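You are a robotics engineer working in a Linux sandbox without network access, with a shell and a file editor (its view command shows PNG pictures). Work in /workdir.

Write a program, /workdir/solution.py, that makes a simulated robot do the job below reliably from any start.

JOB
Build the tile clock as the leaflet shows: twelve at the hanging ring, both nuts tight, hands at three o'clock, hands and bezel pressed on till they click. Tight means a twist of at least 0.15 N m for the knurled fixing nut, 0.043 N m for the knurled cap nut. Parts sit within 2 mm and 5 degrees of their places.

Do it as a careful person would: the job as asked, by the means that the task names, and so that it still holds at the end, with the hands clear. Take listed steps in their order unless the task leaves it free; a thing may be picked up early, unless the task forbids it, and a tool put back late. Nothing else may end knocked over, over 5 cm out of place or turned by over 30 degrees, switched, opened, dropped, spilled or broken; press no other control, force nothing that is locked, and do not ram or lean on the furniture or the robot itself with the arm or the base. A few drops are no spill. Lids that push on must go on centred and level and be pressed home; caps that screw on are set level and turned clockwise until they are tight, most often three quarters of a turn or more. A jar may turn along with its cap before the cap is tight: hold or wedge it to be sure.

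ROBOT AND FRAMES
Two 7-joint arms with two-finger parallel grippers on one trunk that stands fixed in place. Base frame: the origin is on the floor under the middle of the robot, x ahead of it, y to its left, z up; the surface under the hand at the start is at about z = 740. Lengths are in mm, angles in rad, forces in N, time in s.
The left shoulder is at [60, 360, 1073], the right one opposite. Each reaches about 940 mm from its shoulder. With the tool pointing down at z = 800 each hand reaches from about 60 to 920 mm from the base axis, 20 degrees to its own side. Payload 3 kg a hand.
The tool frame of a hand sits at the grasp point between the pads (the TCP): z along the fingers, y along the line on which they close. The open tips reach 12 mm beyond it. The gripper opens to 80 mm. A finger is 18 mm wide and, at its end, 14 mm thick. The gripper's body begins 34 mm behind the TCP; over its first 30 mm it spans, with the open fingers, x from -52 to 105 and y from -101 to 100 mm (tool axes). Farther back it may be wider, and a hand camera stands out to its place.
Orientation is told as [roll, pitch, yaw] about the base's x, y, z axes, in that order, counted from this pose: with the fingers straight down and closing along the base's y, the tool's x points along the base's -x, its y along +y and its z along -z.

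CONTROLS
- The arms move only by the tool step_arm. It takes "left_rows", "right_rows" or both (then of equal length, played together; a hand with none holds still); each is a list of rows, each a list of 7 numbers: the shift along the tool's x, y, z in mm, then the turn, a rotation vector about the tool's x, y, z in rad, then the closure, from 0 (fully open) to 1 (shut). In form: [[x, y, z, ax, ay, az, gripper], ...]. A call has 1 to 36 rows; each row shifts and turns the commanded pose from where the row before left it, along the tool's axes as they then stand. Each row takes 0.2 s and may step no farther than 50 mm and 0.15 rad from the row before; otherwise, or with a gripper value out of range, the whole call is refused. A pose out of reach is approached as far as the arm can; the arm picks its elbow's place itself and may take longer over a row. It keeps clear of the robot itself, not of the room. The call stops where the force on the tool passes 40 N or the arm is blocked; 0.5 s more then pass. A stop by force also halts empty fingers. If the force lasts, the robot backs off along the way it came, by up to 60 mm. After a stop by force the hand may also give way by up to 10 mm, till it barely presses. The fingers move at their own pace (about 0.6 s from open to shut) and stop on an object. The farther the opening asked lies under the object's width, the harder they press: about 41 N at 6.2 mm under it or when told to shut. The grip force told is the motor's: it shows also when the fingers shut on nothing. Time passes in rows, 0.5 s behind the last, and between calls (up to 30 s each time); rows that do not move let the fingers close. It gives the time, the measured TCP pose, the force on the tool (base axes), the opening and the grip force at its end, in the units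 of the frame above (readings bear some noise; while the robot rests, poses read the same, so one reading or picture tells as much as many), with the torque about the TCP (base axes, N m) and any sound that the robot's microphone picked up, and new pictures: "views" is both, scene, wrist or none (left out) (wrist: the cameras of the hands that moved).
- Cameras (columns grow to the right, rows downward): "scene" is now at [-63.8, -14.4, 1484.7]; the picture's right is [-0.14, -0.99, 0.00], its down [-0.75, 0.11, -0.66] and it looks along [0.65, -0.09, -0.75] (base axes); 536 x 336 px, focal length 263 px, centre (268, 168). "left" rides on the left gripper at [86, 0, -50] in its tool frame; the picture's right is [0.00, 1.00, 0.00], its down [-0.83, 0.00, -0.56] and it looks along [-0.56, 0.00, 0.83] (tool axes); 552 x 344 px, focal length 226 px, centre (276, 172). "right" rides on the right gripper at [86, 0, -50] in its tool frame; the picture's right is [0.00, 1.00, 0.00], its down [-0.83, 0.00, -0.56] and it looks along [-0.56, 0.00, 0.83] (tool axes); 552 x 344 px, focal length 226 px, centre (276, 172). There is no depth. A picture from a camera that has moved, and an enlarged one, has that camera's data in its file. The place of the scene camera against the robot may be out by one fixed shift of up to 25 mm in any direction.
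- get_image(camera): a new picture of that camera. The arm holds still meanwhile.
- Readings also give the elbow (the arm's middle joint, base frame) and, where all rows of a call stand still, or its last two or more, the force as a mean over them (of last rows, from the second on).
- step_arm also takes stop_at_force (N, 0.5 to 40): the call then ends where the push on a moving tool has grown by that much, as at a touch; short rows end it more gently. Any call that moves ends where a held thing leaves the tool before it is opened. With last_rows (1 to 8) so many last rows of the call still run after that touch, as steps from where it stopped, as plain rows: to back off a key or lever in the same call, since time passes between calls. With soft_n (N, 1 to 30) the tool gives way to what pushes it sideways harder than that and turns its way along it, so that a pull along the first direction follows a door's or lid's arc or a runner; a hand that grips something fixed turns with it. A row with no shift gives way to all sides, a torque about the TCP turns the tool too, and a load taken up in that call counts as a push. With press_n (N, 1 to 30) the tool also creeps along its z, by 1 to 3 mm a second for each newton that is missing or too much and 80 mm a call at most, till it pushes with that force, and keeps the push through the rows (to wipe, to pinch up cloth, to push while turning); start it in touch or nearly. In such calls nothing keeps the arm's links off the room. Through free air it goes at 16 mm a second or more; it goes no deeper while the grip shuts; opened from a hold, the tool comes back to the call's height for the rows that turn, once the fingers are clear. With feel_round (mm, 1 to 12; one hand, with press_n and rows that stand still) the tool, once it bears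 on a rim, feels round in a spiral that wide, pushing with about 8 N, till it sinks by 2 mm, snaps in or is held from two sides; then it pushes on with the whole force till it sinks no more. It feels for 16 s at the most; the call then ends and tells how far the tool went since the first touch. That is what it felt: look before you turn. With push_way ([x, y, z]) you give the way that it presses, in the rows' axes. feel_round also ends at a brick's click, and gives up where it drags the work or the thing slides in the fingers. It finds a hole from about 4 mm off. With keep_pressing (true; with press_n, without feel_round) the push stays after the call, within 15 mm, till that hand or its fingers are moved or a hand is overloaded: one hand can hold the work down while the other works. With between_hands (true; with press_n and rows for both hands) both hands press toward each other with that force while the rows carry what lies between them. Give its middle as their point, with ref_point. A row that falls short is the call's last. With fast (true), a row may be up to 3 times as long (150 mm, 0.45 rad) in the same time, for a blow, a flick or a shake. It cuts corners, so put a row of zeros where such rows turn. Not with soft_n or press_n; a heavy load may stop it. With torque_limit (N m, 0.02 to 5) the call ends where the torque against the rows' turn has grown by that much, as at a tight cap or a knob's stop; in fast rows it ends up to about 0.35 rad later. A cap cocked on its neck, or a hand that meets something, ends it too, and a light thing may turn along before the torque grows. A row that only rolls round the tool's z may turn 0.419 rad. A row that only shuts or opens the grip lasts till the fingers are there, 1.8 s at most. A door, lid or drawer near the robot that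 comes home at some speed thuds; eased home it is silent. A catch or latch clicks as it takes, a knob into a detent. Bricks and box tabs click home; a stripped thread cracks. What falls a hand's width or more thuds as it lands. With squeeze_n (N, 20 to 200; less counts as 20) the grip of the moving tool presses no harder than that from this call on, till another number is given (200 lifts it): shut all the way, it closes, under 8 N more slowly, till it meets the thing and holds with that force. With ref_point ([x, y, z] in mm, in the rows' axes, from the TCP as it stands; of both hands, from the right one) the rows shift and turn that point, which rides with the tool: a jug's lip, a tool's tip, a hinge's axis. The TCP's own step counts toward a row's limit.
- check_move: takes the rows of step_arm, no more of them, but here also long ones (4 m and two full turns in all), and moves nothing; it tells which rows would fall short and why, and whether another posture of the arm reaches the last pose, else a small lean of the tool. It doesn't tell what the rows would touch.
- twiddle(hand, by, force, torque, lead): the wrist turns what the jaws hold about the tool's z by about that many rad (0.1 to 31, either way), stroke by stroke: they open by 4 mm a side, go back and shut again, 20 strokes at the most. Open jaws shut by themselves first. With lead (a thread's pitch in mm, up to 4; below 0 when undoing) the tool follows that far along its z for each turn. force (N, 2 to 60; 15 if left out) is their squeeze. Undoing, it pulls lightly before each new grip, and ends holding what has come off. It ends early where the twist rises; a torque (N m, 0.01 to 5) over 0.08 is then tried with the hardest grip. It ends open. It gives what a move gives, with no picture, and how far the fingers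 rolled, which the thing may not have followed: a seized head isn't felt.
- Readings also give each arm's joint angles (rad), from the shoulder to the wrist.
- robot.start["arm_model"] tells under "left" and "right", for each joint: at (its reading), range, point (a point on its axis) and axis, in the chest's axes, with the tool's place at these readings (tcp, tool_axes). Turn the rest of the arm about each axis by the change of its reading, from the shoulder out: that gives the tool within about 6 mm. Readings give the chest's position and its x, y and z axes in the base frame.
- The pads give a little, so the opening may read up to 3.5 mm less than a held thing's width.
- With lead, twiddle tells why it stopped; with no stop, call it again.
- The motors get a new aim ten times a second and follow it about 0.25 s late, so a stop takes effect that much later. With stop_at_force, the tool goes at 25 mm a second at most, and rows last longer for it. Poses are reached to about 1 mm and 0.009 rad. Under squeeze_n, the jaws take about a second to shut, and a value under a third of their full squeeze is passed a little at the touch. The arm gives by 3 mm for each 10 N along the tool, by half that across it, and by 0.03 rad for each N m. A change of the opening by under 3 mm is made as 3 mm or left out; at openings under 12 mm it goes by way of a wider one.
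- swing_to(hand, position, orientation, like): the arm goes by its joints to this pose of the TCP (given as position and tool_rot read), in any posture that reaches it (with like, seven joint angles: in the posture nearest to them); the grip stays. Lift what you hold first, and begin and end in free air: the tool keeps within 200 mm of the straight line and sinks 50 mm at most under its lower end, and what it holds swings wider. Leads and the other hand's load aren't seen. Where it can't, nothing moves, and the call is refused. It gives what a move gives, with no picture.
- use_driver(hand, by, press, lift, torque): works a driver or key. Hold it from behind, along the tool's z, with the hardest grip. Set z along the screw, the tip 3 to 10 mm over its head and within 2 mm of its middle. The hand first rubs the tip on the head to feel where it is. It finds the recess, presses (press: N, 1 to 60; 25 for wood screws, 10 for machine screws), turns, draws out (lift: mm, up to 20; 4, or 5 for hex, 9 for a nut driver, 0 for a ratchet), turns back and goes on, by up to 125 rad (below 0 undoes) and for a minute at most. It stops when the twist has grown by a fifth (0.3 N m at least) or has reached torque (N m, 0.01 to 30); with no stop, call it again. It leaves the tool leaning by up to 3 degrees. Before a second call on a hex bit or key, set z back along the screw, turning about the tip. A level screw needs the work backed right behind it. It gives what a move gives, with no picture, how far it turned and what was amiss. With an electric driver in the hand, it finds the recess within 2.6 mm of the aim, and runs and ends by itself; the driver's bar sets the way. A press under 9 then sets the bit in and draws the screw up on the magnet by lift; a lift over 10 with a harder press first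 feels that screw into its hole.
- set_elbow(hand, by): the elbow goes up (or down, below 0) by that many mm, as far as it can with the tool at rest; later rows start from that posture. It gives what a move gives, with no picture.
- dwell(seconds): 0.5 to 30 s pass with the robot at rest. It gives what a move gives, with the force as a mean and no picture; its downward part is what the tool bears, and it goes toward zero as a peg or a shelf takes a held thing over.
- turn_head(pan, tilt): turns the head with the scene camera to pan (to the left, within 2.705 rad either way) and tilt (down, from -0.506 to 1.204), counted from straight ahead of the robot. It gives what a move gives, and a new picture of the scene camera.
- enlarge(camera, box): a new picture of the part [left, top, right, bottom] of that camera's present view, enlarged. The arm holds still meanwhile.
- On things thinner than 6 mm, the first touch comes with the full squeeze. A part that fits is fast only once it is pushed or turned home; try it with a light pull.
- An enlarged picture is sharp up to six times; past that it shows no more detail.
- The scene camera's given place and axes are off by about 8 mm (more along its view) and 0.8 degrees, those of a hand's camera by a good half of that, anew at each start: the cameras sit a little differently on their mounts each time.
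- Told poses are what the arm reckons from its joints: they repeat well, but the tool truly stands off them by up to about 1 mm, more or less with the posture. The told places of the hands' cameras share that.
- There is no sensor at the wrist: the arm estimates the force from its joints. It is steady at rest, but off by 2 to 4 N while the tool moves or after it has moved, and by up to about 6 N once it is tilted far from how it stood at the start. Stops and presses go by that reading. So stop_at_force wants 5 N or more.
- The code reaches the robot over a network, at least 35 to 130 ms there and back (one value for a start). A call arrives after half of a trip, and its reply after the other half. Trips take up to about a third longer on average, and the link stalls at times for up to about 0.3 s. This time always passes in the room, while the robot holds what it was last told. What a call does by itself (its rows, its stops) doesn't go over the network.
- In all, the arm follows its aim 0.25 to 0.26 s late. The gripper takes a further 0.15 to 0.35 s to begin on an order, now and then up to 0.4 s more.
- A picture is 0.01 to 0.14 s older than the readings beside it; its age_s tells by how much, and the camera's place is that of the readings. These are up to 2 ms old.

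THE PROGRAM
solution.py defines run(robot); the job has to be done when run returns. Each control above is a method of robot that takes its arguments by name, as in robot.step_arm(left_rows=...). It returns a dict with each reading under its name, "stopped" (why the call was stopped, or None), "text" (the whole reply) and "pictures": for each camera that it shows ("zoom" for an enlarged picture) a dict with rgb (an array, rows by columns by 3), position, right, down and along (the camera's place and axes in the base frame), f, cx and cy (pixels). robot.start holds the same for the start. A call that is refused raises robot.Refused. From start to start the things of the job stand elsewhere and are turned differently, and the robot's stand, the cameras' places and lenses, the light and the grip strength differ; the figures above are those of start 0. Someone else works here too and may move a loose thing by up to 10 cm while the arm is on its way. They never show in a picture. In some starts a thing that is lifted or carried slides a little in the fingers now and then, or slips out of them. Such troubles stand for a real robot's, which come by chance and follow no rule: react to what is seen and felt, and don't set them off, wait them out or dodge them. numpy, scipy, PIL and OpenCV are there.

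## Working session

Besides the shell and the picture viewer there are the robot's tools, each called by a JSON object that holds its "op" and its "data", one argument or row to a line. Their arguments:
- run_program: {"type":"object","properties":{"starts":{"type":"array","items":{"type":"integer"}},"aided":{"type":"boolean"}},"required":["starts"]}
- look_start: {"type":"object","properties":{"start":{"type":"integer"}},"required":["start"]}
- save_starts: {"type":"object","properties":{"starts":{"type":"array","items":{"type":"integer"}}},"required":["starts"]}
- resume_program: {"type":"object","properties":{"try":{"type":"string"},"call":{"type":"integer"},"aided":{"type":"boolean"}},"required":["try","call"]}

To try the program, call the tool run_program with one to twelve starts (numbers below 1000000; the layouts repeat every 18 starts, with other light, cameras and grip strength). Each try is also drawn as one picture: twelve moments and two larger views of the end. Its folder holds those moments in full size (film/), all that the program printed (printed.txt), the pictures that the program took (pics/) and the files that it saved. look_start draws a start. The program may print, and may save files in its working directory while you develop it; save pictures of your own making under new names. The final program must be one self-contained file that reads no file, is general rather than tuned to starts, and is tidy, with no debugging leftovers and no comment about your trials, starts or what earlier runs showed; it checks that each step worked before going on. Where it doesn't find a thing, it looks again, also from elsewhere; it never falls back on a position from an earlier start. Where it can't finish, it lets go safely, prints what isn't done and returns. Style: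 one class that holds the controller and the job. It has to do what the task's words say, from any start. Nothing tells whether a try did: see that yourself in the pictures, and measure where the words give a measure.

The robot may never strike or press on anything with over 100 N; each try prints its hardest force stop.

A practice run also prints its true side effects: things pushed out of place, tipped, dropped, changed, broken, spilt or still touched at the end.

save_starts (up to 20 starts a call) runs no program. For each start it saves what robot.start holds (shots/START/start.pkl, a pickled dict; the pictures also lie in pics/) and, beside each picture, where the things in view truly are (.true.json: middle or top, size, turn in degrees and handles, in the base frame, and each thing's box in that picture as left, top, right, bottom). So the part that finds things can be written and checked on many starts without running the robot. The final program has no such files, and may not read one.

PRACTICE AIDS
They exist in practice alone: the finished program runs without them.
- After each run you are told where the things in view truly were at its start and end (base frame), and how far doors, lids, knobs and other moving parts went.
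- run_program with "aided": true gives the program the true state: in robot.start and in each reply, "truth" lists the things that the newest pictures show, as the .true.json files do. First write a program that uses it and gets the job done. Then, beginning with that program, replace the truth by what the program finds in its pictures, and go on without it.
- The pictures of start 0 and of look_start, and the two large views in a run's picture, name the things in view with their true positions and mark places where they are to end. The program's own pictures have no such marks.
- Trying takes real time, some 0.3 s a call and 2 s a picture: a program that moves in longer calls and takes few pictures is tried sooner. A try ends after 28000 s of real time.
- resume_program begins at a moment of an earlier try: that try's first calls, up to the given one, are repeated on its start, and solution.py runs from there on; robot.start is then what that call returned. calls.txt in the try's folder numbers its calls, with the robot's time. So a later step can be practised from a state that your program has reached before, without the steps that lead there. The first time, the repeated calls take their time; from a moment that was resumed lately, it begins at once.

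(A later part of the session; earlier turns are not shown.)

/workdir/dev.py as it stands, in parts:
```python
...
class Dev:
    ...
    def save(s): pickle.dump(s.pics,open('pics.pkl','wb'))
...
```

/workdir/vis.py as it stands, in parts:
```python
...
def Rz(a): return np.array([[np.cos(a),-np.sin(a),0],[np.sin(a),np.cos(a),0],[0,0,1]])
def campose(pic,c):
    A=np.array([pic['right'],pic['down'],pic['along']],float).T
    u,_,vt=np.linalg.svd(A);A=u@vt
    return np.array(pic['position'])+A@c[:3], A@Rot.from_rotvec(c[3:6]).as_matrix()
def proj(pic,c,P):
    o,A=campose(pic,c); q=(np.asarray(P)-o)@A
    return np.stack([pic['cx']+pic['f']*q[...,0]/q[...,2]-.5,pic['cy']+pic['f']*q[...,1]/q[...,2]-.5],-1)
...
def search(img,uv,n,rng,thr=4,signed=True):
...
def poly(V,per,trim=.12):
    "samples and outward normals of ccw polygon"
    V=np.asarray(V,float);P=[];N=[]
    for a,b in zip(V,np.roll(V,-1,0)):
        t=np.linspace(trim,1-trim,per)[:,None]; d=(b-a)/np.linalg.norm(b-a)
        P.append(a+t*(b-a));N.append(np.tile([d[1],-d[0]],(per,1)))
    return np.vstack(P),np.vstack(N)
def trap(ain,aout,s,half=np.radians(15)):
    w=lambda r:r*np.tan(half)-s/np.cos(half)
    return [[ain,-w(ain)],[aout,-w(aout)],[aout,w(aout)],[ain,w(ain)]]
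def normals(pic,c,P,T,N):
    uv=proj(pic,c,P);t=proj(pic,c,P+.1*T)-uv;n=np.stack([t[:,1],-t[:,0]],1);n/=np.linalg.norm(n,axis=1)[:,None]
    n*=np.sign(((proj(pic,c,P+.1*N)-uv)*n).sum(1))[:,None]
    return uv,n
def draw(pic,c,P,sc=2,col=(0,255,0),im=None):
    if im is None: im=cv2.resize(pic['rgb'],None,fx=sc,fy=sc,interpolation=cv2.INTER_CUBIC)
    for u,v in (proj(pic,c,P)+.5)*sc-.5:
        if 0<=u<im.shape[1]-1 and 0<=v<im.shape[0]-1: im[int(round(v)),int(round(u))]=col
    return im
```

View /workdir/tmp/a.png

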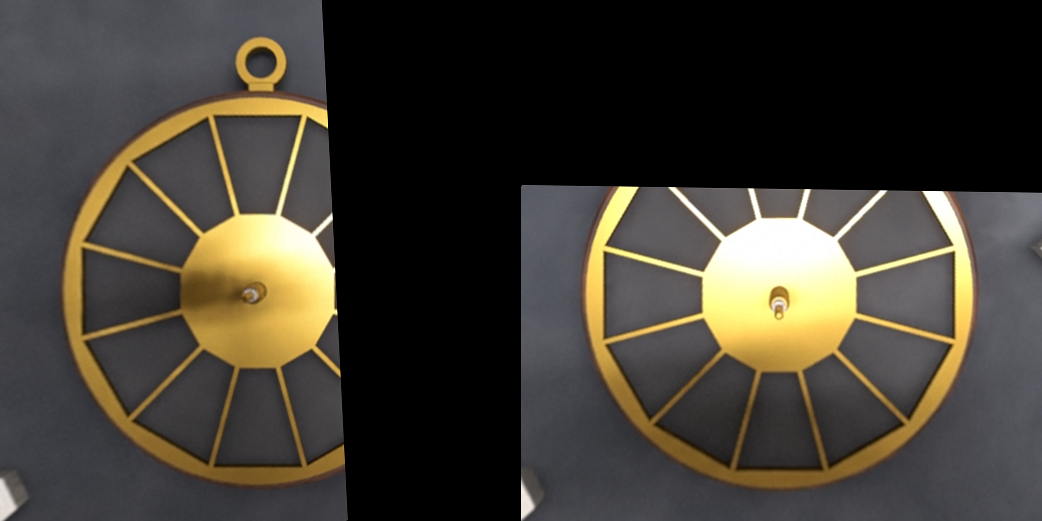

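```bash
cd /workdir; cat > tmp/cal1.py <<'E'
import sys; sys.path.insert(0,'/workdir')
from vis import *
np.set_printoptions(precision=3,suppress=True,linewidth=150)
pics=pickle.load(open('runs/004_start0/pics.pkl','rb'))
p7=pickle.load(open('runs/007_start0/pics.pkl','rb'))
pics=pics+[p7[29],p7[30]]
def model(x):
    cx,cy,cz,yaw,ain,aout,s,dz=x[:8]
    p,n=poly(trap(ain,aout,s),6)
    z=np.zeros(len(p)); z[18:]=dz
    P=[];N=[]
    for k in range(12):
        R=Rz(yaw+k*np.pi/6)
        P.append(np.c_[p,z]@R.T+[cx,cy,cz]);N.append(np.c_[n,0*n[:,0]]@R.T*-1)
    P=np.vstack(P);N=np.vstack(N);return P,np.cross(N,[0,0,1]),N
x=np.array([558.1,-75,762,np.radians(-7),38.5,88.5,1,0,0,0,0,0,0,0])
imgs=[gaussian_filter(p['rgb'][...,0].astype(float),.8) for p in pics]
for it,(rng,use) in enumerate([(2.5,[0,2,4,6]),(2,[0,2,4,6]),(1.5,[0,2,4,6,8]),(1.2,range(14)),(.8,range(14)),(.6,range(14)),(.5,range(14))]):
    obs=[]
    for i in use:
        p=pics[i];P,T,N=model(x);uv,n=normals(p,x[8:],P,T,N)
        sc=p['f']/np.linalg.norm(x[:3]-p['position'])
        q,ok=search(imgs[i],uv,n,max(2,rng*sc))
        obs.append((p,q,n,ok,sc))
    def res(x,split=False):
        P,_,_=model(x)
        r=[(((proj(p,x[8:],P)-q)*n).sum(1)/sc)[ok] for p,q,n,ok,sc in obs]
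        return r if split else np.concatenate(r+[x[8:11]/300,x[11:]/1,[x[7]*.01]])
    s=least_squares(res,x,loss='soft_l1',f_scale=.1,x_scale='jac');x=s.x
    print(x,[round(float(np.median(abs(r))),2) for r in res(x,True)])
np.save('tmp/calR.npy',x[8:])
ims=[draw(pics[i],x[8:],model(x)[0]) for i in (8,9,12,13)]
cv2.imwrite('tmp/a.png',np.vstack([np.hstack(ims[:2]),np.hstack(ims[2:])])[:,:,::-1])
for p in pics[:10:2]:
    o,A=campose(p,x[8:]);t,R=p['tool'];print((o-t)@R,(p['position']-t)@R)
E
python3 tmp/cal1.py
```

```text
[563.435 -68.04  910.566  -0.709  33.364  76.041   1.142  -0.171  14.128  74.886 -98.025  -0.003  -0.331   0.486] [0.09, 0.07, 0.06, 0.11]
[560.948 -72.48  820.421  -0.324  32.722  74.586   1.12   -0.169   5.395  19.67  -22.822  -0.002  -0.113   0.167] [0.02, 0.02, 0.02, 0.02]
[560.871 -72.556 822.889  -0.316  32.877  74.827   1.123  -0.433   5.188  20.956 -25.455  -0.004  -0.108   0.161] [0.07, 0.06, 0.04, 0.08, 0.63]
[560.836 -72.583 823.097  -0.313  32.804  74.876   1.112  -0.269   5.18   21.318 -25.639  -0.003  -0.107   0.158] [0.08, 0.09, 0.05, 0.17, 0.06, 0.18, 0.08, 0.23, 0.8, 0.83, nan, 0.63, 0.73, 1.09]
[560.816 -72.582 823.462  -0.312  32.835  75.035   1.114  -0.072   5.149  21.659 -26.244  -0.003  -0.106   0.157] [0.09, 0.1, 0.05, 0.17, 0.05, 0.17, 0.07, 0.24, 0.74, 0.7, nan, 0.47, 0.54, 0.46]
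[560.793 -72.597 823.948  -0.31   32.85   75.16    1.116   0.138   5.22   22.109 -26.869  -0.003  -0.106   0.156] [0.09, 0.11, 0.05, 0.17, 0.05, 0.17, 0.07, 0.21, 0.64, 0.26, nan, 0.26, 0.54, 0.39]
[560.763 -72.58  824.851  -0.311  32.913  75.403   1.117   0.363   5.283  22.997 -28.046  -0.002  -0.107   0.156] [0.09, 0.12, 0.05, 0.15, 0.06, 0.15, 0.08, 0.21, 0.58, 0.2, 0.03, 0.16, 0.44, 0.17]
[ 83.792   5.378 -85.228] [ 87.    0.1 -49.1]
[ 82.47    6.136 -85.259] [ 85.724   0.825 -49.141]
[ 82.031   5.196 -85.059] [ 85.282  -0.128 -48.942]
[ 83.717   4.334 -85.324] [ 86.972  -0.936 -49.2  ]
[ 84.288   5.004 -85.259] [ 87.503  -0.222 -49.125]
numpy/_core/fromnumeric.py:3860: RuntimeWarning: Mean of empty slice.
  return _methods._mean(a, axis=axis, dtype=dtype,
numpy/_core/_methods.py:144: RuntimeWarning: invalid value encountered in scalar divide
  ret = ret.dtype.type(ret / rcount)
```

```bash
cd /workdir; cat > tmp/cal2.py <<'E'
import sys; sys.path.insert(0,'/workdir')
from vis import *
np.set_printoptions(precision=2,suppress=True,linewidth=150)
pics=pickle.load(open('runs/004_start0/pics.pkl','rb'))+pickle.load(open('runs/007_start0/pics.pkl','rb'))
M=np.array([[0,1,0],[-.8268,0,-.5625],[-.5625,0,.8268]]).T
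for h in('right','left'):
    last=None
    for p in pics:
        if p['hand']!=h: continue
        t,R=p['tool']
        if last is not None and np.allclose(t,last):continue
        last=t
        o,A=campose(p,np.zeros(6))
        Rt=A@M.T
        print(h,t,'yaw',round(np.arctan2(-Rt[0,1],Rt[1,1]),2),'base off',o-(t+Rt@[86,0,-50]),'rot mrad',1000*Rot.from_matrix(R.T@Rt).as_rotvec())
for s in range(6):
    d=pickle.load(open(f'shots/{s}/start.pkl','rb'))
    for h in('right','left'):
        o,A=campose(d['pictures'][h],np.zeros(6));Rt=A@M.T
        print(s,h,o-(d[h+'_position']+Rt@[86,0,-50]),1000*Rot.from_matrix(Rt@np.diag([-1,1,-1])).as_rotvec(),d[h+'_tool_rot'],np.array(d['arm_model'][h]['tcp'])+d['chest position']-d[h+'_position'])
E
python3 tmp/cal2.py
```

```text
right [633.6 -77.3 899.8] yaw 0.0 base off [-0.97  0.28 -0.85] rot mrad [-0.32 -0.58 -1.85]
right [577.5 -17.8 900.3] yaw 1.5 base off [-0.82  0.31 -0.9 ] rot mrad [ 0.71  0.5  -0.6 ]
right [515.5 -68.7 900.3] yaw 3.0 base off [-0.68  0.24 -1.09] rot mrad [ 1.1   0.4  -0.43]
right [ 590.  -134.9  900.3] yaw -1.3 base off [-1.07  0.74 -0.85] rot mrad [-0.45  0.58 -0.99]
right [543.5 -76.2 822. ] yaw 0.01 base off [-1.48 -0.09 -0.83] rot mrad [-1.63 -0.55 -0.77]
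right [506.1 -97.2 843. ] yaw 0.3 base off [-1.5   0.19 -1.24] rot mrad [-2.24  0.09 -0.64]
right [ 563.8 -539.3  945.4] yaw -0.0 base off [-1.18  0.35 -0.86] rot mrad [-0.29 -0.44  0.09]
right [ 570.  -537.   944.6] yaw -1.4 base off [-1.01  0.49 -0.73] rot mrad [-0.8  -0.43 -2.01]
right [ 452.8 -540.9  811.9] yaw 0.0 base off [-1.24  0.31 -0.99] rot mrad [-0.51  0.46  1.27]
right [ 499.8 -399.8  899.2] yaw 0.0 base off [-0.96  0.47 -0.94] rot mrad [-0.76 -0.72 -0.87]
right [ 499.8 -400.   899.1] yaw 0.0 base off [-0.97  0.49 -0.94] rot mrad [-1.09 -0.68 -0.87]
right [ 499.4 -399.9  899.3] yaw 0.0 base off [-0.98  0.41 -0.96] rot mrad [-0.3  -0.42 -0.49]
left [614.3 353.1 867.8] yaw 0.0 base off [ 0.88 -0.63  2.19] rot mrad [-0.09 -0.56 -0.79]
left [588.8 380.3 867.6] yaw 1.5 base off [ 0.77 -0.94  2.12] rot mrad [0.72 0.33 0.48]
left [589.2 324.9 867.3] yaw -1.5 base off [ 0.85 -0.31  2.17] rot mrad [-0.58  1.51 -1.22]
left [484.2 375.2 811.1] yaw 0.0 base off [ 0.68 -0.71  2.  ] rot mrad [-0.46  0.57  0.95]
left [482.1 312.8 808.4] yaw -0.0 base off [ 0.21 -0.57  2.11] rot mrad [0.85 1.55 0.79]
left [516.4 275.  808.1] yaw 1.5 base off [ 0.67 -1.26  1.94] rot mrad [1.82 0.24 0.  ]
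left [564.  277.6 807.5] yaw 1.5 base off [ 1.18 -1.37  1.81] rot mrad [-0.33 -0.47 -0.4 ]
left [612.  281.3 808.2] yaw 1.5 base off [ 0.78 -1.37  2.09] rot mrad [ 0.37 -0.35 -0.74]
left [590.4 371.6 868.8] yaw -0.4 base off [ 0.77 -0.3   1.64] rot mrad [-2.08  1.   -0.1 ]
left [598.6 341.9 862.3] yaw -0.57 base off [ 0.52 -0.41  2.08] rot mrad [-1.69 -0.23  0.31]
0 right [-1.16  0.53 -0.94] [ 0.35 -0.72  1.33] [0.0, 0.0, 0.0] [ 0.  -0.1 -0.3]
0 left [ 0.79 -0.62  1.99] [0.84 0.14 1.58] [0.0, 0.0, 0.001] [ 0.4 -0.2 -0.2]
1 right [ 0.69 -0.1  -0.35] [ 0.05 -1.8   2.35] [0.002, -0.001, 0.001] [-0.1 -0.3  0.2]
1 left [-1.22  0.46  1.77] [-1.18  0.33  2.6 ] [0.0, 0.0, 0.002] [-0.1 -0.2  0.1]
2 right [ 0.31  0.82 -0.49] [ 0.07 -0.14  1.33] [0.0, 0.0, 0.0] [ 0.3 -0.2  0. ]
2 left [-0.86 -0.61  1.97] [ 0.35 -0.78  0.8 ] [0.0, 0.0, 0.0] [ 0.3 -0.4  0.1]
3 right [ 0.48  0.38 -0.63] [-1.01  0.36  1.54] [0.0, 0.0, 0.002] [-0.1 -0.3  0. ]
3 left [-1.42 -0.15  1.96] [-0.21  0.5   0.7 ] [0.0, 0.0, 0.0] [ 0.1 -0.4  0.1]
4 right [-0.83 -0.37 -0.48] [ 0.39 -1.36  0.12] [0.0, 0.0, 0.0] [ 0.  -0.1  0. ]
4 left [0.4  0.63 1.6 ] [ 0.62 -0.   -0.02] [0.0, 0.002, 0.0] [ 0.1  0.  -0.1]
5 right [-0.82 -0.16 -0.53] [-0.22  0.36 -0.51] [0.0, 0.0, 0.0] [ 0.1 -0.1 -0. ]
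5 left [ 0.78 -0.4   1.47] [-0.04  0.36 -1.17] [0.0, 0.0, 0.0] [ 0.1 -0.1 -0. ]
```

```bash
cd /workdir; cat >> vis.py <<'E'
MOUNT=np.array([[0,1,0],[-.8268,0,-.5625],[-.5625,0,.8268]]).T
def retool(p):
    "camera place from the TCP reading"
    p=dict(p); A=campose(p,np.zeros(6))[1]
    p['position']=p['tool'][0]+A@MOUNT.T@[86,0,-50]; return p
E
python3 - <<'E'
s=open('/workdir/tmp/cal1.py').read()
s=s.replace("def model(x):","if len(sys.argv)>1: pics=[retool(p) for p in pics]\ndef model(x):")
s=s.replace("[x[8:11]/300,x[11:]/1,[x[7]*.01]]","[x[8:11]/(1 if it<3 else 50),x[11:]*(100 if it<3 else 2),[x[7]*.01]]")
s=s.replace("(1.5,[0,2,4,6,8]),(1.2,range(14))","(1.5,[0,2,4,6,8]),(1.5,[0,2,4,6,8]),(1.5,[0,2,4,6,8,12]),(1.2,range(14))")
s=s.replace("print(x,[round","it>2 and print(x,[round")
s=s[:s.index("for p in pics[:10:2]")]
open('/workdir/tmp/cal1.py','w').write(s)
E
python3 tmp/cal1.py 2>/dev/null; echo; python3 tmp/cal1.py 1 2>/dev/null
```

```text
[558.799 -74.692 778.306  -0.129  36.513  83.234   1.253  -0.178   0.858   3.491  -5.163  -0.003  -0.004   0.006] [0.07, 0.08, 0.07, 0.13, 0.8]
[558.752 -74.668 778.819  -0.13   36.63   83.526   1.259  -0.117   0.811   4.06   -6.146  -0.003  -0.004   0.007] [0.07, 0.07, 0.07, 0.12, 0.74, 0.74]
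[558.687 -74.543 779.705  -0.138  36.719  83.928   1.254  -0.015   1.025   4.987  -7.611  -0.002  -0.008   0.013] [0.1, 0.14, 0.08, 0.16, 0.07, 0.24, 0.12, 0.29, 0.41, 0.3, 0.03, 0.45, 0.61, 0.75]
[558.64  -74.516 779.978  -0.139  36.828  84.229   1.243   0.063   1.115   5.417  -8.42   -0.002  -0.009   0.014] [0.1, 0.16, 0.07, 0.15, 0.08, 0.21, 0.12, 0.28, 0.29, 0.18, 0.31, 0.07, 0.51, 0.43]
[558.621 -74.5   779.96   -0.14   36.881  84.361   1.241   0.081   1.285   5.498  -8.688  -0.003  -0.01    0.015] [0.11, 0.15, 0.07, 0.15, 0.08, 0.22, 0.12, 0.27, 0.28, 0.19, 0.37, 0.15, 0.51, 0.45]
[558.607 -74.495 779.774  -0.14   36.904  84.465   1.24    0.202   1.331   5.547  -8.726  -0.002  -0.01    0.015] [0.11, 0.16, 0.07, 0.16, 0.08, 0.22, 0.12, 0.26, 0.27, 0.2, 0.33, 0.22, 0.54, 0.3]

[559.638 -75.014 797.472  -0.132  36.636  83.426   1.26   -0.35    0.942  13.795 -20.698  -0.002  -0.005   0.009] [0.06, 0.07, 0.06, 0.08, 0.46]
[559.591 -74.952 798.202  -0.136  36.815  83.752   1.264  -0.525   0.923  14.699 -21.862  -0.001  -0.007   0.012] [0.06, 0.06, 0.05, 0.08, 0.57, 0.74]
[559.503 -74.848 799.086  -0.142  36.991  84.244   1.258  -0.66    0.969  15.558 -23.569  -0.002  -0.01    0.018] [0.07, 0.2, 0.07, 0.14, 0.08, 0.21, 0.09, 0.19, 0.37, 0.43, 0.1, 0.32, 0.43, 0.64]
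[559.466 -74.817 799.415  -0.144  37.074  84.516   1.25   -0.457   1.226  16.134 -24.327  -0.001  -0.012   0.019] [0.07, 0.2, 0.05, 0.14, 0.07, 0.2, 0.08, 0.18, 0.35, 0.31, 0.39, 0.2, 0.39, 0.35]
[559.451 -74.81  799.399  -0.144  37.105  84.626   1.252  -0.406   1.309  16.246 -24.511  -0.001  -0.012   0.019] [0.07, 0.19, 0.06, 0.14, 0.06, 0.19, 0.08, 0.18, 0.16, 0.25, 0.11, 0.27, 0.39, 0.31]
[559.437 -74.807 799.414  -0.144  37.14   84.699   1.25   -0.435   1.337  16.257 -24.686  -0.001  -0.012   0.019] [0.08, 0.19, 0.06, 0.14, 0.06, 0.2, 0.08, 0.17, 0.25, 0.26, 0.11, 0.25, 0.39, 0.31]
```

```bash
cd /workdir; python3 - <<'E'
s=open('/workdir/tmp/cal1.py').read()
s=s.replace("[x[8:11]/(1 if it<3 else 50),x[11:]*(100 if it<3 else 2),[x[7]*.01]]","[[(MOUNT@x[8:11])[2]*(300 if it<5 else .1),(MOUNT@x[11:])[2]*(1e5 if it<2 else 1),x[7]*(100 if it<2 else .01)]]")
s=s.replace("(1.5,[0,2,4,6,8]),(1.5,[0,2,4,6,8]),(1.5,[0,2,4,6,8,12]),(1.2,range(14))","(3,[0,2,4,6,8]),(1.5,[0,2,4,6,8]),(2,[0,2,4,6,8,12]),(1.2,range(14))")
s=s.replace("it>2 and print(x,[round","print(x,[round")
open('/workdir/tmp/cal1.py','w').write(s)
E
python3 tmp/cal1.py 2>/dev/null; echo; python3 tmp/cal1.py 1 2>/dev/null
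```

```text
[559.36  -74.879 779.204  -0.122  35.007  79.875   1.199  -0.      0.73    1.013   0.689  -0.002   0.      0.   ] [0.09, 0.08, 0.08, 0.13]
[559.406 -74.883 779.768  -0.122  34.89   79.615   1.196  -0.      0.664   1.023   0.696  -0.002   0.      0.   ] [0.08, 0.08, 0.07, 0.11]
[559.543 -74.832 781.399  -0.127  34.588  78.85    1.181  -0.169   0.904   1.218   0.829  -0.002  -0.003   0.004] [0.08, 0.07, 0.07, 0.12, 1.62]
[559.564 -74.823 781.644  -0.128  34.529  78.734   1.183  -0.139   0.859   1.217   0.828  -0.002  -0.003   0.005] [0.08, 0.07, 0.06, 0.11, 0.44]
[559.555 -74.746 781.52   -0.133  34.628  78.781   1.186  -0.536   0.95    1.234   0.84   -0.002  -0.006   0.01 ] [0.08, 0.08, 0.07, 0.12, 1.19, 0.82]
[559.546 -74.648 781.612  -0.14   34.569  78.832   1.173  -0.377   1.147   1.377   0.703  -0.002  -0.01    0.016] [0.1, 0.12, 0.07, 0.22, 0.07, 0.25, 0.11, 0.3, 0.7, 0.48, nan, nan, 0.57, 0.49]
[559.551 -74.574 781.764  -0.146  34.585  78.92    1.172  -0.301   1.304   1.497   0.415  -0.002  -0.013   0.02 ] [0.12, 0.13, 0.06, 0.22, 0.06, 0.24, 0.11, 0.3, 0.51, 0.36, 0.04, 0.05, 0.41, 0.32]
[559.554 -74.502 781.988  -0.151  34.61   78.954   1.172  -0.364   1.384   1.544   0.13   -0.003  -0.016   0.025] [0.12, 0.12, 0.07, 0.22, 0.06, 0.23, 0.11, 0.31, 0.48, 0.42, nan, 0.01, 0.45, 0.39]
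[559.563 -74.478 782.08   -0.153  34.589  78.939   1.165  -0.289   1.506   1.576   0.082  -0.003  -0.017   0.026] [0.12, 0.13, 0.06, 0.21, 0.06, 0.23, 0.11, 0.28, 0.24, 0.26, 0.2, 0.13, 0.51, 0.35]

[560.141 -75.258 779.245  -0.122  35.194  80.283   1.217  -0.      0.597   0.777   0.529  -0.001   0.001   0.   ] [0.07, 0.07, 0.07, 0.08]
[560.103 -75.257 778.826  -0.122  35.281  80.492   1.221  -0.      0.625   0.691   0.47   -0.002   0.001   0.   ] [0.05, 0.08, 0.07, 0.08]
[560.219 -75.164 780.101  -0.129  35.052  79.887   1.207  -0.18    0.791   0.907   0.617  -0.001  -0.004   0.007] [0.05, 0.07, 0.07, 0.09, 1.76]
[560.223 -75.156 780.207  -0.13   35.039  79.845   1.209  -0.212   0.852   0.835   0.568  -0.002  -0.004   0.007] [0.04, 0.07, 0.07, 0.08, 0.56]
[560.231 -75.162 780.226  -0.13   35.014  79.816   1.209  -0.148   0.832   0.997   0.678  -0.001  -0.004   0.007] [0.05, 0.08, 0.07, 0.08, 1.41, 0.92]
[560.21  -75.175 780.614  -0.129  34.943  79.843   1.199  -0.015   0.762   1.186   0.303  -0.001  -0.003   0.006] [0.07, 0.22, 0.07, 0.19, 0.08, 0.24, 0.09, 0.2, 0.58, 0.42, 0.36, 0.24, 0.56, 0.54]
[560.204 -75.164 780.984  -0.13   34.958  79.903   1.196  -0.017   0.735   1.357  -0.154  -0.002  -0.003   0.007] [0.07, 0.21, 0.06, 0.18, 0.08, 0.22, 0.09, 0.19, 0.51, 0.3, 0.32, 0.3, 0.44, 0.4]
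[560.212 -75.161 781.027  -0.13   34.946  79.859   1.195  -0.041   0.783   1.323  -0.107  -0.002  -0.004   0.007] [0.07, 0.22, 0.06, 0.2, 0.08, 0.23, 0.09, 0.19, 0.52, 0.2, 0.3, 0.25, 0.49, 0.43]
[560.21  -75.148 781.322  -0.131  34.963  79.876   1.195  -0.079   0.788   1.568  -0.375  -0.001  -0.004   0.008] [0.07, 0.22, 0.06, 0.18, 0.08, 0.24, 0.09, 0.19, 0.52, 0.19, 0.24, 0.27, 0.45, 0.45]
```

View /workdir/tmp/a.png

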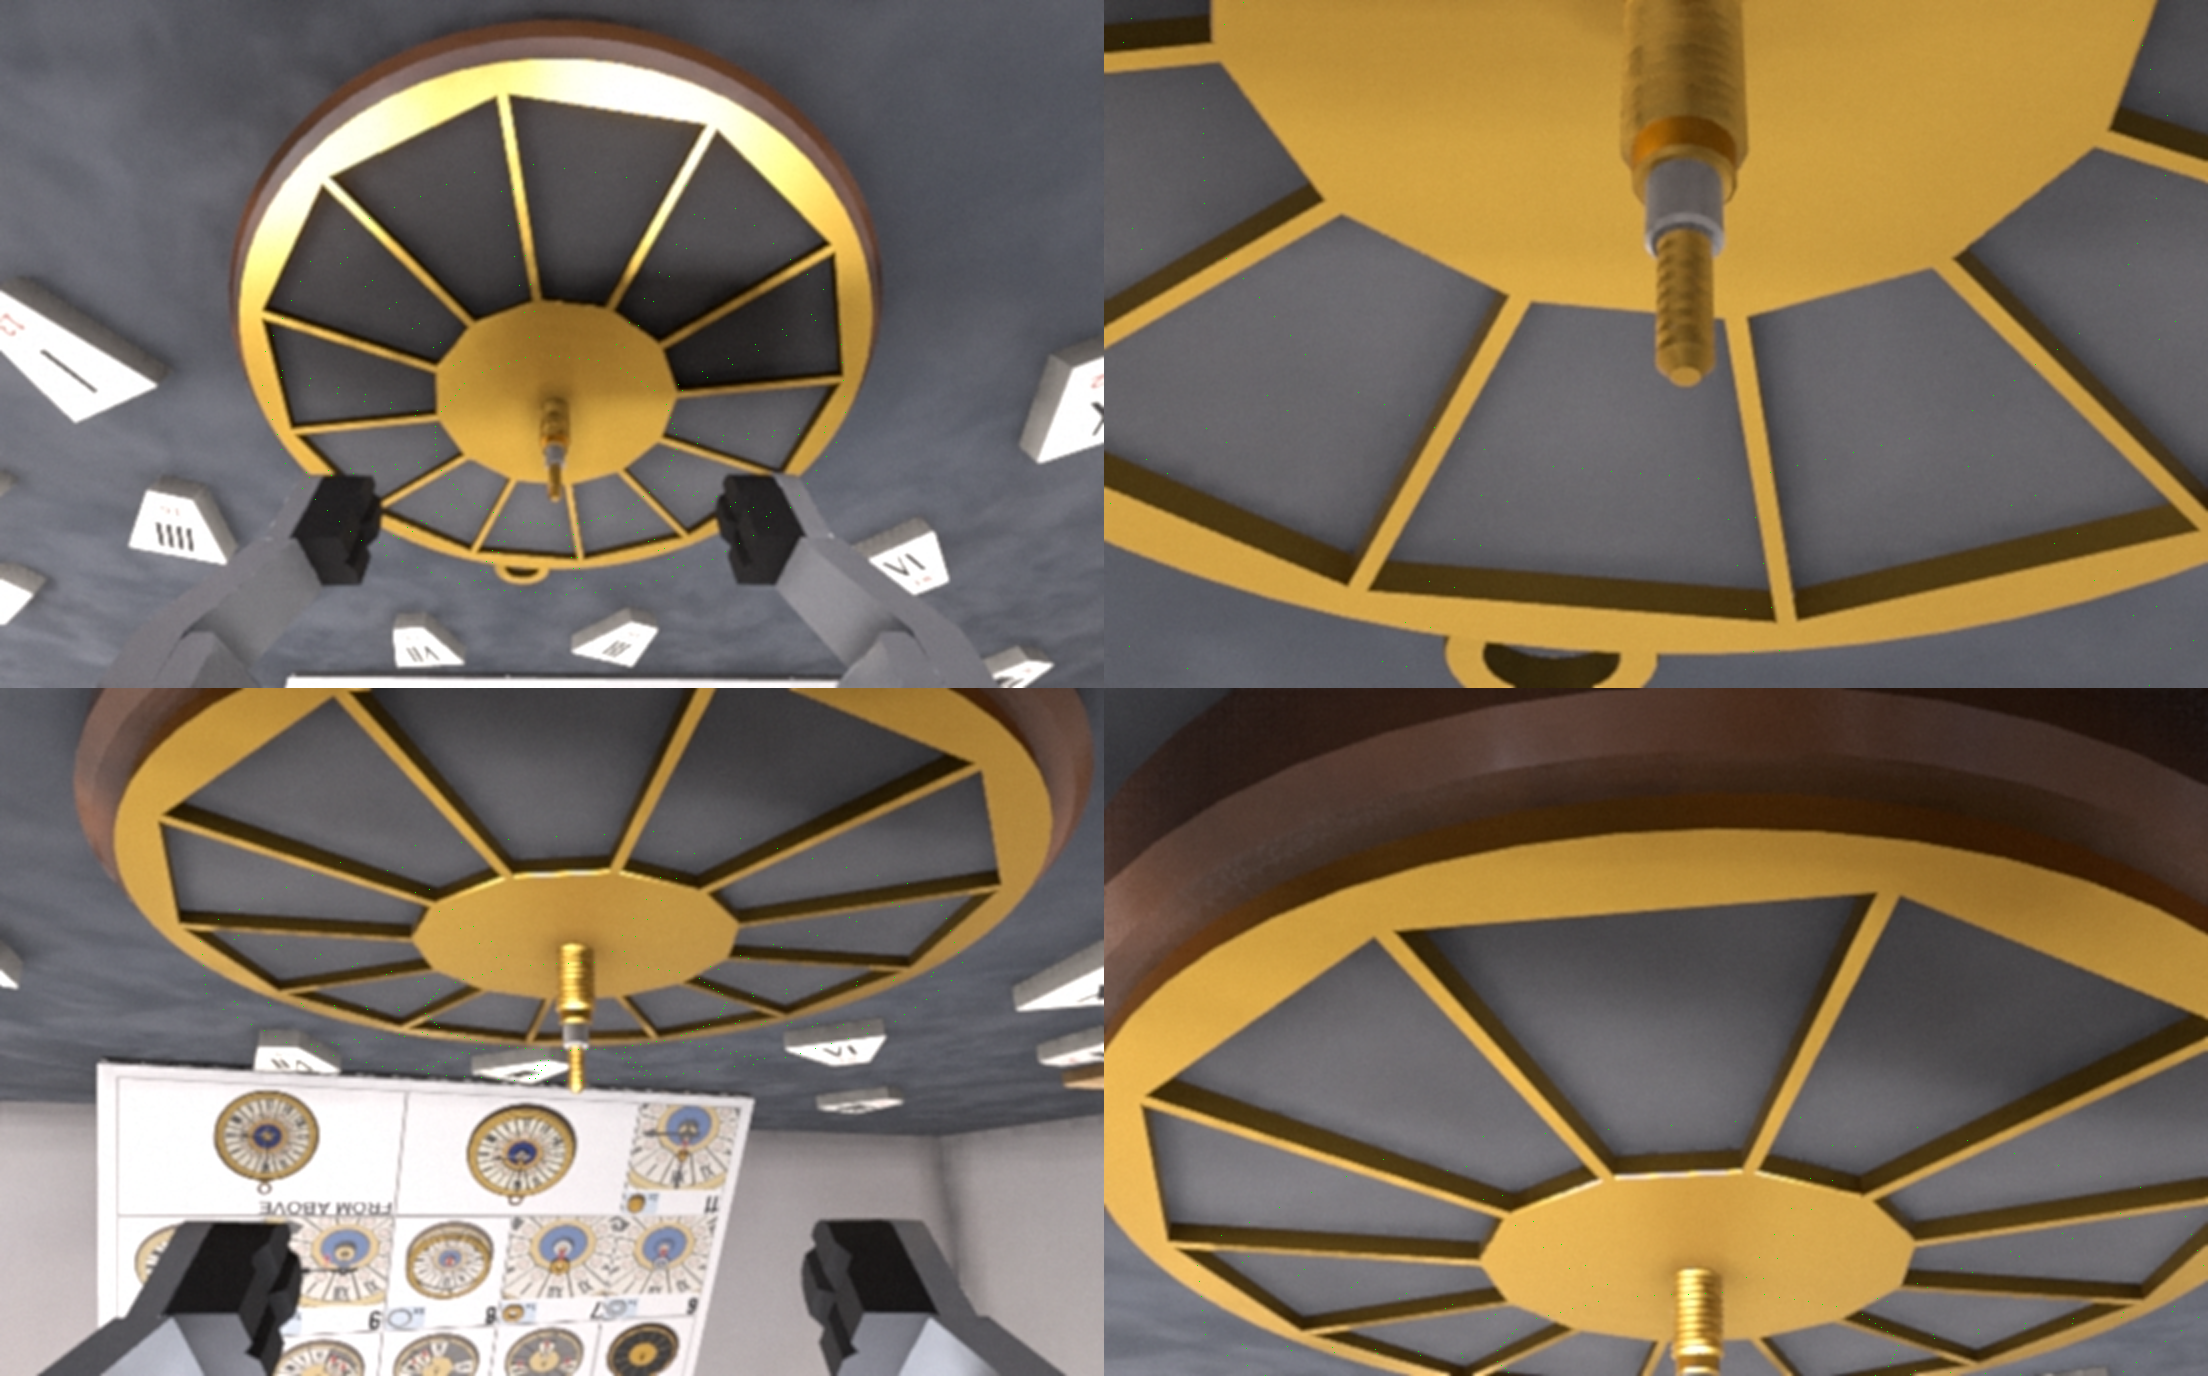

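```bash
cd /workdir; python3 - <<'E'
s=open('/workdir/tmp/cal1.py').read()
s=s.replace("x[7]*(100 if it<2 else .01)]]","x[7]*(100 if it<2 else .01),(x[2]-762)*(300 if it<2 else 0)]]")
s=s.replace("print(x,[round","it>3 and print(x,[round")
open('/workdir/tmp/cal1.py','w').write(s)
E
python3 tmp/cal1.py 2>/dev/null; echo; python3 tmp/cal1.py 1 2>/dev/null
```

```text
[557.557 -74.592 756.867  -0.125  39.629  90.229   1.364  -0.22    0.973  -0.782  -0.532   0.004  -0.002   0.002] [0.1, 0.1, 0.12, 0.15, 0.13, 1.36]
[557.549 -74.577 761.35   -0.125  39.512  90.194   1.331  -0.141   0.979   1.625  -4.153   0.004  -0.002   0.002] [0.12, 0.15, 0.11, 0.17, 0.11, 0.34, 0.14, 0.33, 0.16, 0.08, 0.16, 0.1, 0.17, 0.27]
[557.535 -74.56  762.604  -0.125  39.531  90.19    1.337  -0.183   0.963   2.253  -5.189   0.003  -0.002   0.003] [0.13, 0.13, 0.13, 0.15, 0.11, 0.34, 0.12, 0.35, 0.17, 0.09, 0.15, 0.12, 0.21, 0.12]
[557.523 -74.561 762.683  -0.125  39.546  90.189   1.329  -0.239   0.81    2.196  -5.239   0.003  -0.001   0.003] [0.13, 0.14, 0.14, 0.14, 0.11, 0.35, 0.12, 0.38, 0.18, 0.09, 0.15, 0.13, 0.21, 0.14]
[557.524 -74.559 762.68   -0.125  39.547  90.187   1.329  -0.234   0.811   2.195  -5.238   0.003  -0.001   0.002] [0.14, 0.14, 0.14, 0.13, 0.11, 0.35, 0.12, 0.37, 0.18, 0.09, 0.15, 0.13, 0.22, 0.13]

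[558.434 -74.906 758.294  -0.129  39.548  90.023   1.373  -0.239   1.004  -1.263  -0.86    0.002  -0.004   0.006] [0.07, 0.14, 0.07, 0.08, 0.11, 1.41]
[558.446 -74.898 762.24   -0.13   39.454  89.999   1.34   -0.195   1.022   0.992  -4.024   0.002  -0.004   0.007] [0.08, 0.24, 0.13, 0.15, 0.08, 0.29, 0.1, 0.25, 0.14, 0.13, 0.15, 0.09, 0.31, 0.34]
[558.447 -74.894 763.885  -0.129  39.467  90.003   1.348  -0.178   1.028   1.948  -5.379   0.002  -0.004   0.006] [0.08, 0.26, 0.13, 0.14, 0.07, 0.3, 0.09, 0.26, 0.13, 0.12, 0.15, 0.05, 0.19, 0.13]
[558.442 -74.897 764.038  -0.129  39.472  90.007   1.349  -0.225   0.953   1.982  -5.495   0.002  -0.004   0.006] [0.07, 0.26, 0.14, 0.13, 0.07, 0.3, 0.1, 0.27, 0.13, 0.14, 0.19, 0.04, 0.18, 0.14]
[558.441 -74.897 764.051  -0.129  39.476  90.01    1.349  -0.229   0.966   1.981  -5.507   0.002  -0.004   0.006] [0.07, 0.26, 0.14, 0.14, 0.07, 0.31, 0.1, 0.27, 0.13, 0.13, 0.19, 0.06, 0.18, 0.14]
```

```bash
cd /workdir; cat > tmp/cal3.py <<'E'
import sys; sys.path.insert(0,'/workdir')
from vis import *
np.set_printoptions(precision=2,suppress=True,linewidth=170)
pics=pickle.load(open('runs/004_start0/pics.pkl','rb'))
p7=pickle.load(open('runs/007_start0/pics.pkl','rb'))
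pics=pics+[p7[29],p7[30],p7[28]]
if len(sys.argv)>1: pics=[retool(p) for p in pics]
grp=[0,0,1,1,2,2,3,3,4,4,4,4,5,5,5]
def model(x):
    cx,cy,cz,yaw,ain,aout,s,dz=x[:8]
    p,n=poly(trap(ain,aout,s),6)
    z=np.zeros(len(p)); z[18:]=dz
    P=[];N=[]
    for k in range(12):
        R=Rz(yaw+k*np.pi/6)
        P.append(np.c_[p,z]@R.T+[cx,cy,cz]);N.append(np.c_[n,0*n[:,0]]@R.T*-1)
    P=np.vstack(P);N=np.vstack(N);return P,np.cross(N,[0,0,1]),N
x=np.r_[[558.441,-74.897,764.051,-0.129,39.476,90.01,1.349,-0.229,0.966,1.981,-5.507,0.002,-0.004,0.006],np.zeros(36),0]
imgs=[gaussian_filter((p['rgb'][...,0].astype(float)/255)**2.2*255,.8) for p in pics]
for it,rng in enumerate([1.2,.8,.6,.5]):
    obs=[]
    for i,p in enumerate(pics[:14]):
        c=x[8:14]+x[14+6*grp[i]:20+6*grp[i]]
        P,T,N=model(x);uv,n=normals(p,c,P,T,N)
        sc=p['f']/np.linalg.norm(x[:3]-p['position'])
        q,ok=search(imgs[i],uv,n,max(2,rng*sc))
        obs.append((p,q,n,ok,sc,grp[i]))
    def res(x,split=False):
        P,_,_=model(x)
        r=[((((proj(p,x[8:14]+x[14+6*g:20+6*g],P)-q)*n).sum(1)+x[50])/sc)[ok] for p,q,n,ok,sc,g in obs]
        if split: return r
        r=np.concatenate(r)/.1; r=r/(1+r*r)**.25
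        return np.r_[r,(x[14:50].reshape(6,6)/[.3,.3,.3,.001,.001,.001]).ravel()*3]
    s=least_squares(res,x,x_scale='jac');x=s.x
print(x[:11],x[11:14]*1000,x[50],[round(float(np.median(abs(r))),2) for r in res(x,True)])
for g in range(6):
    p=pics[grp.index(g)];d=x[14+6*g:20+6*g];A=campose(p,np.zeros(6))[1];print(A@d[:3],A@d[3:]*1000)
pickle.dump((pics,[x[8:14]+x[14+6*g:20+6*g] for g in grp],x),open('tmp/calR.pkl','wb'))
E
python3 tmp/cal3.py; python3 tmp/cal3.py 1
```

```text
[557.54 -74.56 762.85  -0.12  39.21  90.64   0.96  -0.41   0.9    2.17  -5.39] [ 2.41 -1.29  1.53] 0.40746417767569254 [0.07, 0.05, 0.09, 0.06, 0.09, 0.04, 0.07, 0.05, 0.08, 0.07, 0.08, 0.07, 0.08, 0.06]
[-0.11  0.11 -0.01] [ 0.08  0.28 -0.19]
[-0.13  0.03 -0.04] [-0.05  0.33 -0.15]
[0.03 0.09 0.13] [ 0.07 -0.06 -0.14]
[ 0.07 -0.04 -0.  ] [-0.27 -0.23  0.19]
[ 0.06 -0.   -0.05] [-0.08  0.09 -0.01]
[ 0.08 -0.19 -0.04] [-0.43 -0.32 -0.02]
[558.51 -74.9  764.23  -0.12  39.17  90.52   0.96  -0.41   0.79   2.15  -5.73] [ 2.33 -1.29  1.79] 0.39909461719448747 [0.08, 0.05, 0.08, 0.05, 0.1, 0.04, 0.08, 0.05, 0.1, 0.13, 0.12, 0.07, 0.08, 0.06]
[0.04 0.13 0.  ] [ 0.09 -0.03 -0.2 ]
[-0.1   0.18 -0.08] [ 0.21  0.23 -0.16]
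[ 0.04 -0.03 -0.06] [-0.18 -0.19 -0.08]
[0.1  0.1  0.03] [ 0.   -0.26  0.2 ]
[-0.09 -0.33  0.11] [-0.24  0.14 -0.19]
[ 0.02 -0.05 -0.  ] [-0.61 -0.26  0.  ]
```

```bash
cd /workdir; cat >> vis.py <<'E'
def side(pic,c,axis,z0,z1,half,res,tick=2,r0=0):
    o,_=campose(pic,c); d=np.array(axis[:2])-o[:2]; d/=np.linalg.norm(d); t=np.array([d[1],-d[0]])
    X,Z=np.meshgrid(np.arange(r0-half,r0+half+1e-6,res),np.arange(z1,z0-1e-6,-res))
    P=np.stack([axis[0]+X*t[0],axis[1]+X*t[1],Z],-1)
    uv=proj(pic,c,P).astype(np.float32)
    im=cv2.remap(pic['rgb'],uv[...,0],uv[...,1],cv2.INTER_CUBIC)
    for z in np.arange(np.ceil(z0/tick)*tick,z1,tick):
        y=int(round((z1-z)/res)); im[y,::6]=(0,255,255); cv2.putText(im,str(int(z)),(0,y),0,.35,(0,255,0),1)
    for x in np.arange(np.ceil((r0-half)/tick)*tick,r0+half,tick):
        u=int(round((x-r0+half)/res)); im[::6,u]=(0,255,255); cv2.putText(im,str(int(x)),(u-4,10),0,.3,(0,255,0),1)
    return im
def hcat(ims):
    h=max(i.shape[0] for i in ims)
    return np.hstack([np.pad(i,((0,h-i.shape[0]),(0,4),(0,0))) for i in ims])
def show(name,im): cv2.imwrite(name,im[:,:,::-1])
E
cat > tmp/m1.py <<'E'
import sys; sys.path.insert(0,'/workdir')
from vis import *
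pics,cs,x=pickle.load(open('tmp/calR.pkl','rb'))
a=side(pics[14],cs[14],x[:2],760,806,10,.06)
b=side(pics[9],cs[9],x[:2],760,806,10,.06)
c=side(pics[12],cs[12],x[:2],736,782,20,.06,r0=-98)
show('tmp/a.png',hcat([a,b,c]))
E
python3 tmp/m1.py
```

```text
Traceback (most recent call last):
  File "/workdir/tmp/m1.py", line 4, in <module>
    a=side(pics[14],cs[14],x[:2],760,806,10,.06)
  File "/workdir/vis.py", line 68, in side
    y=int(round((z1-z)/res)); im[y,::6]=(0,255,255); cv2.putText(im,str(int(z)),(0,y),0,.35,(0,255,0),1)
                              ~~^^^^^^^
IndexError: index 767 is out of bounds for axis 0 with size 767
```

View /workdir/tmp/a.png

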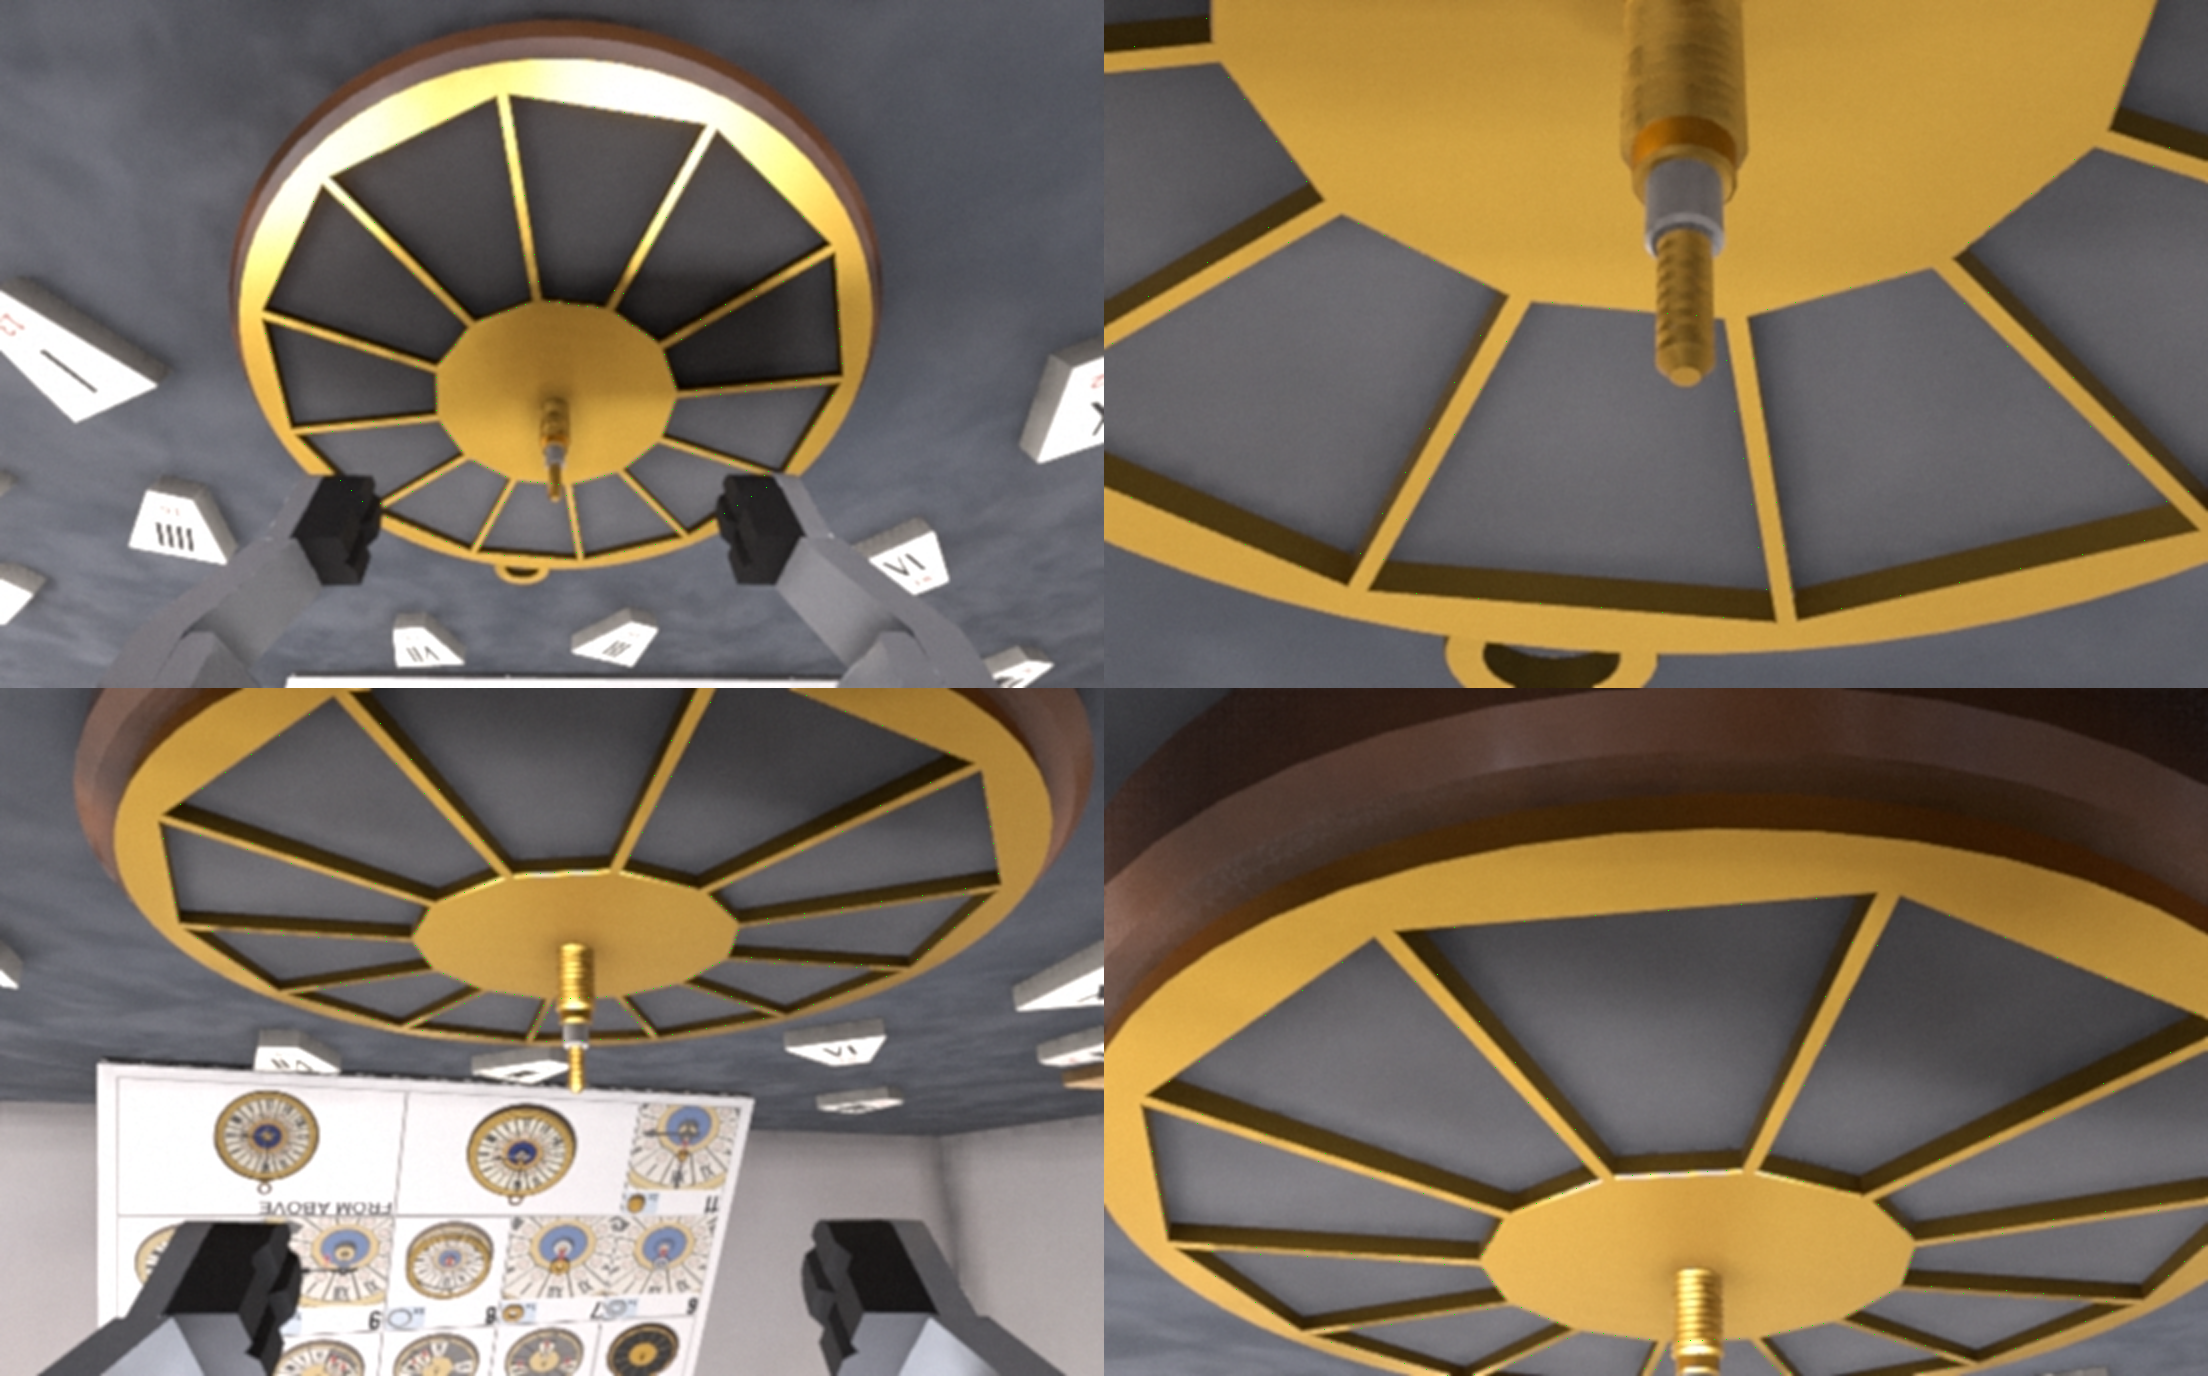

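```bash
cd /workdir; rm tmp/a.png; sed -i 's/y=int(round((z1-z)\/res)); im/y=min(int(round((z1-z)\/res)),len(im)-1); im/' vis.py; python3 tmp/m1.py
```

```text
(no output)
```

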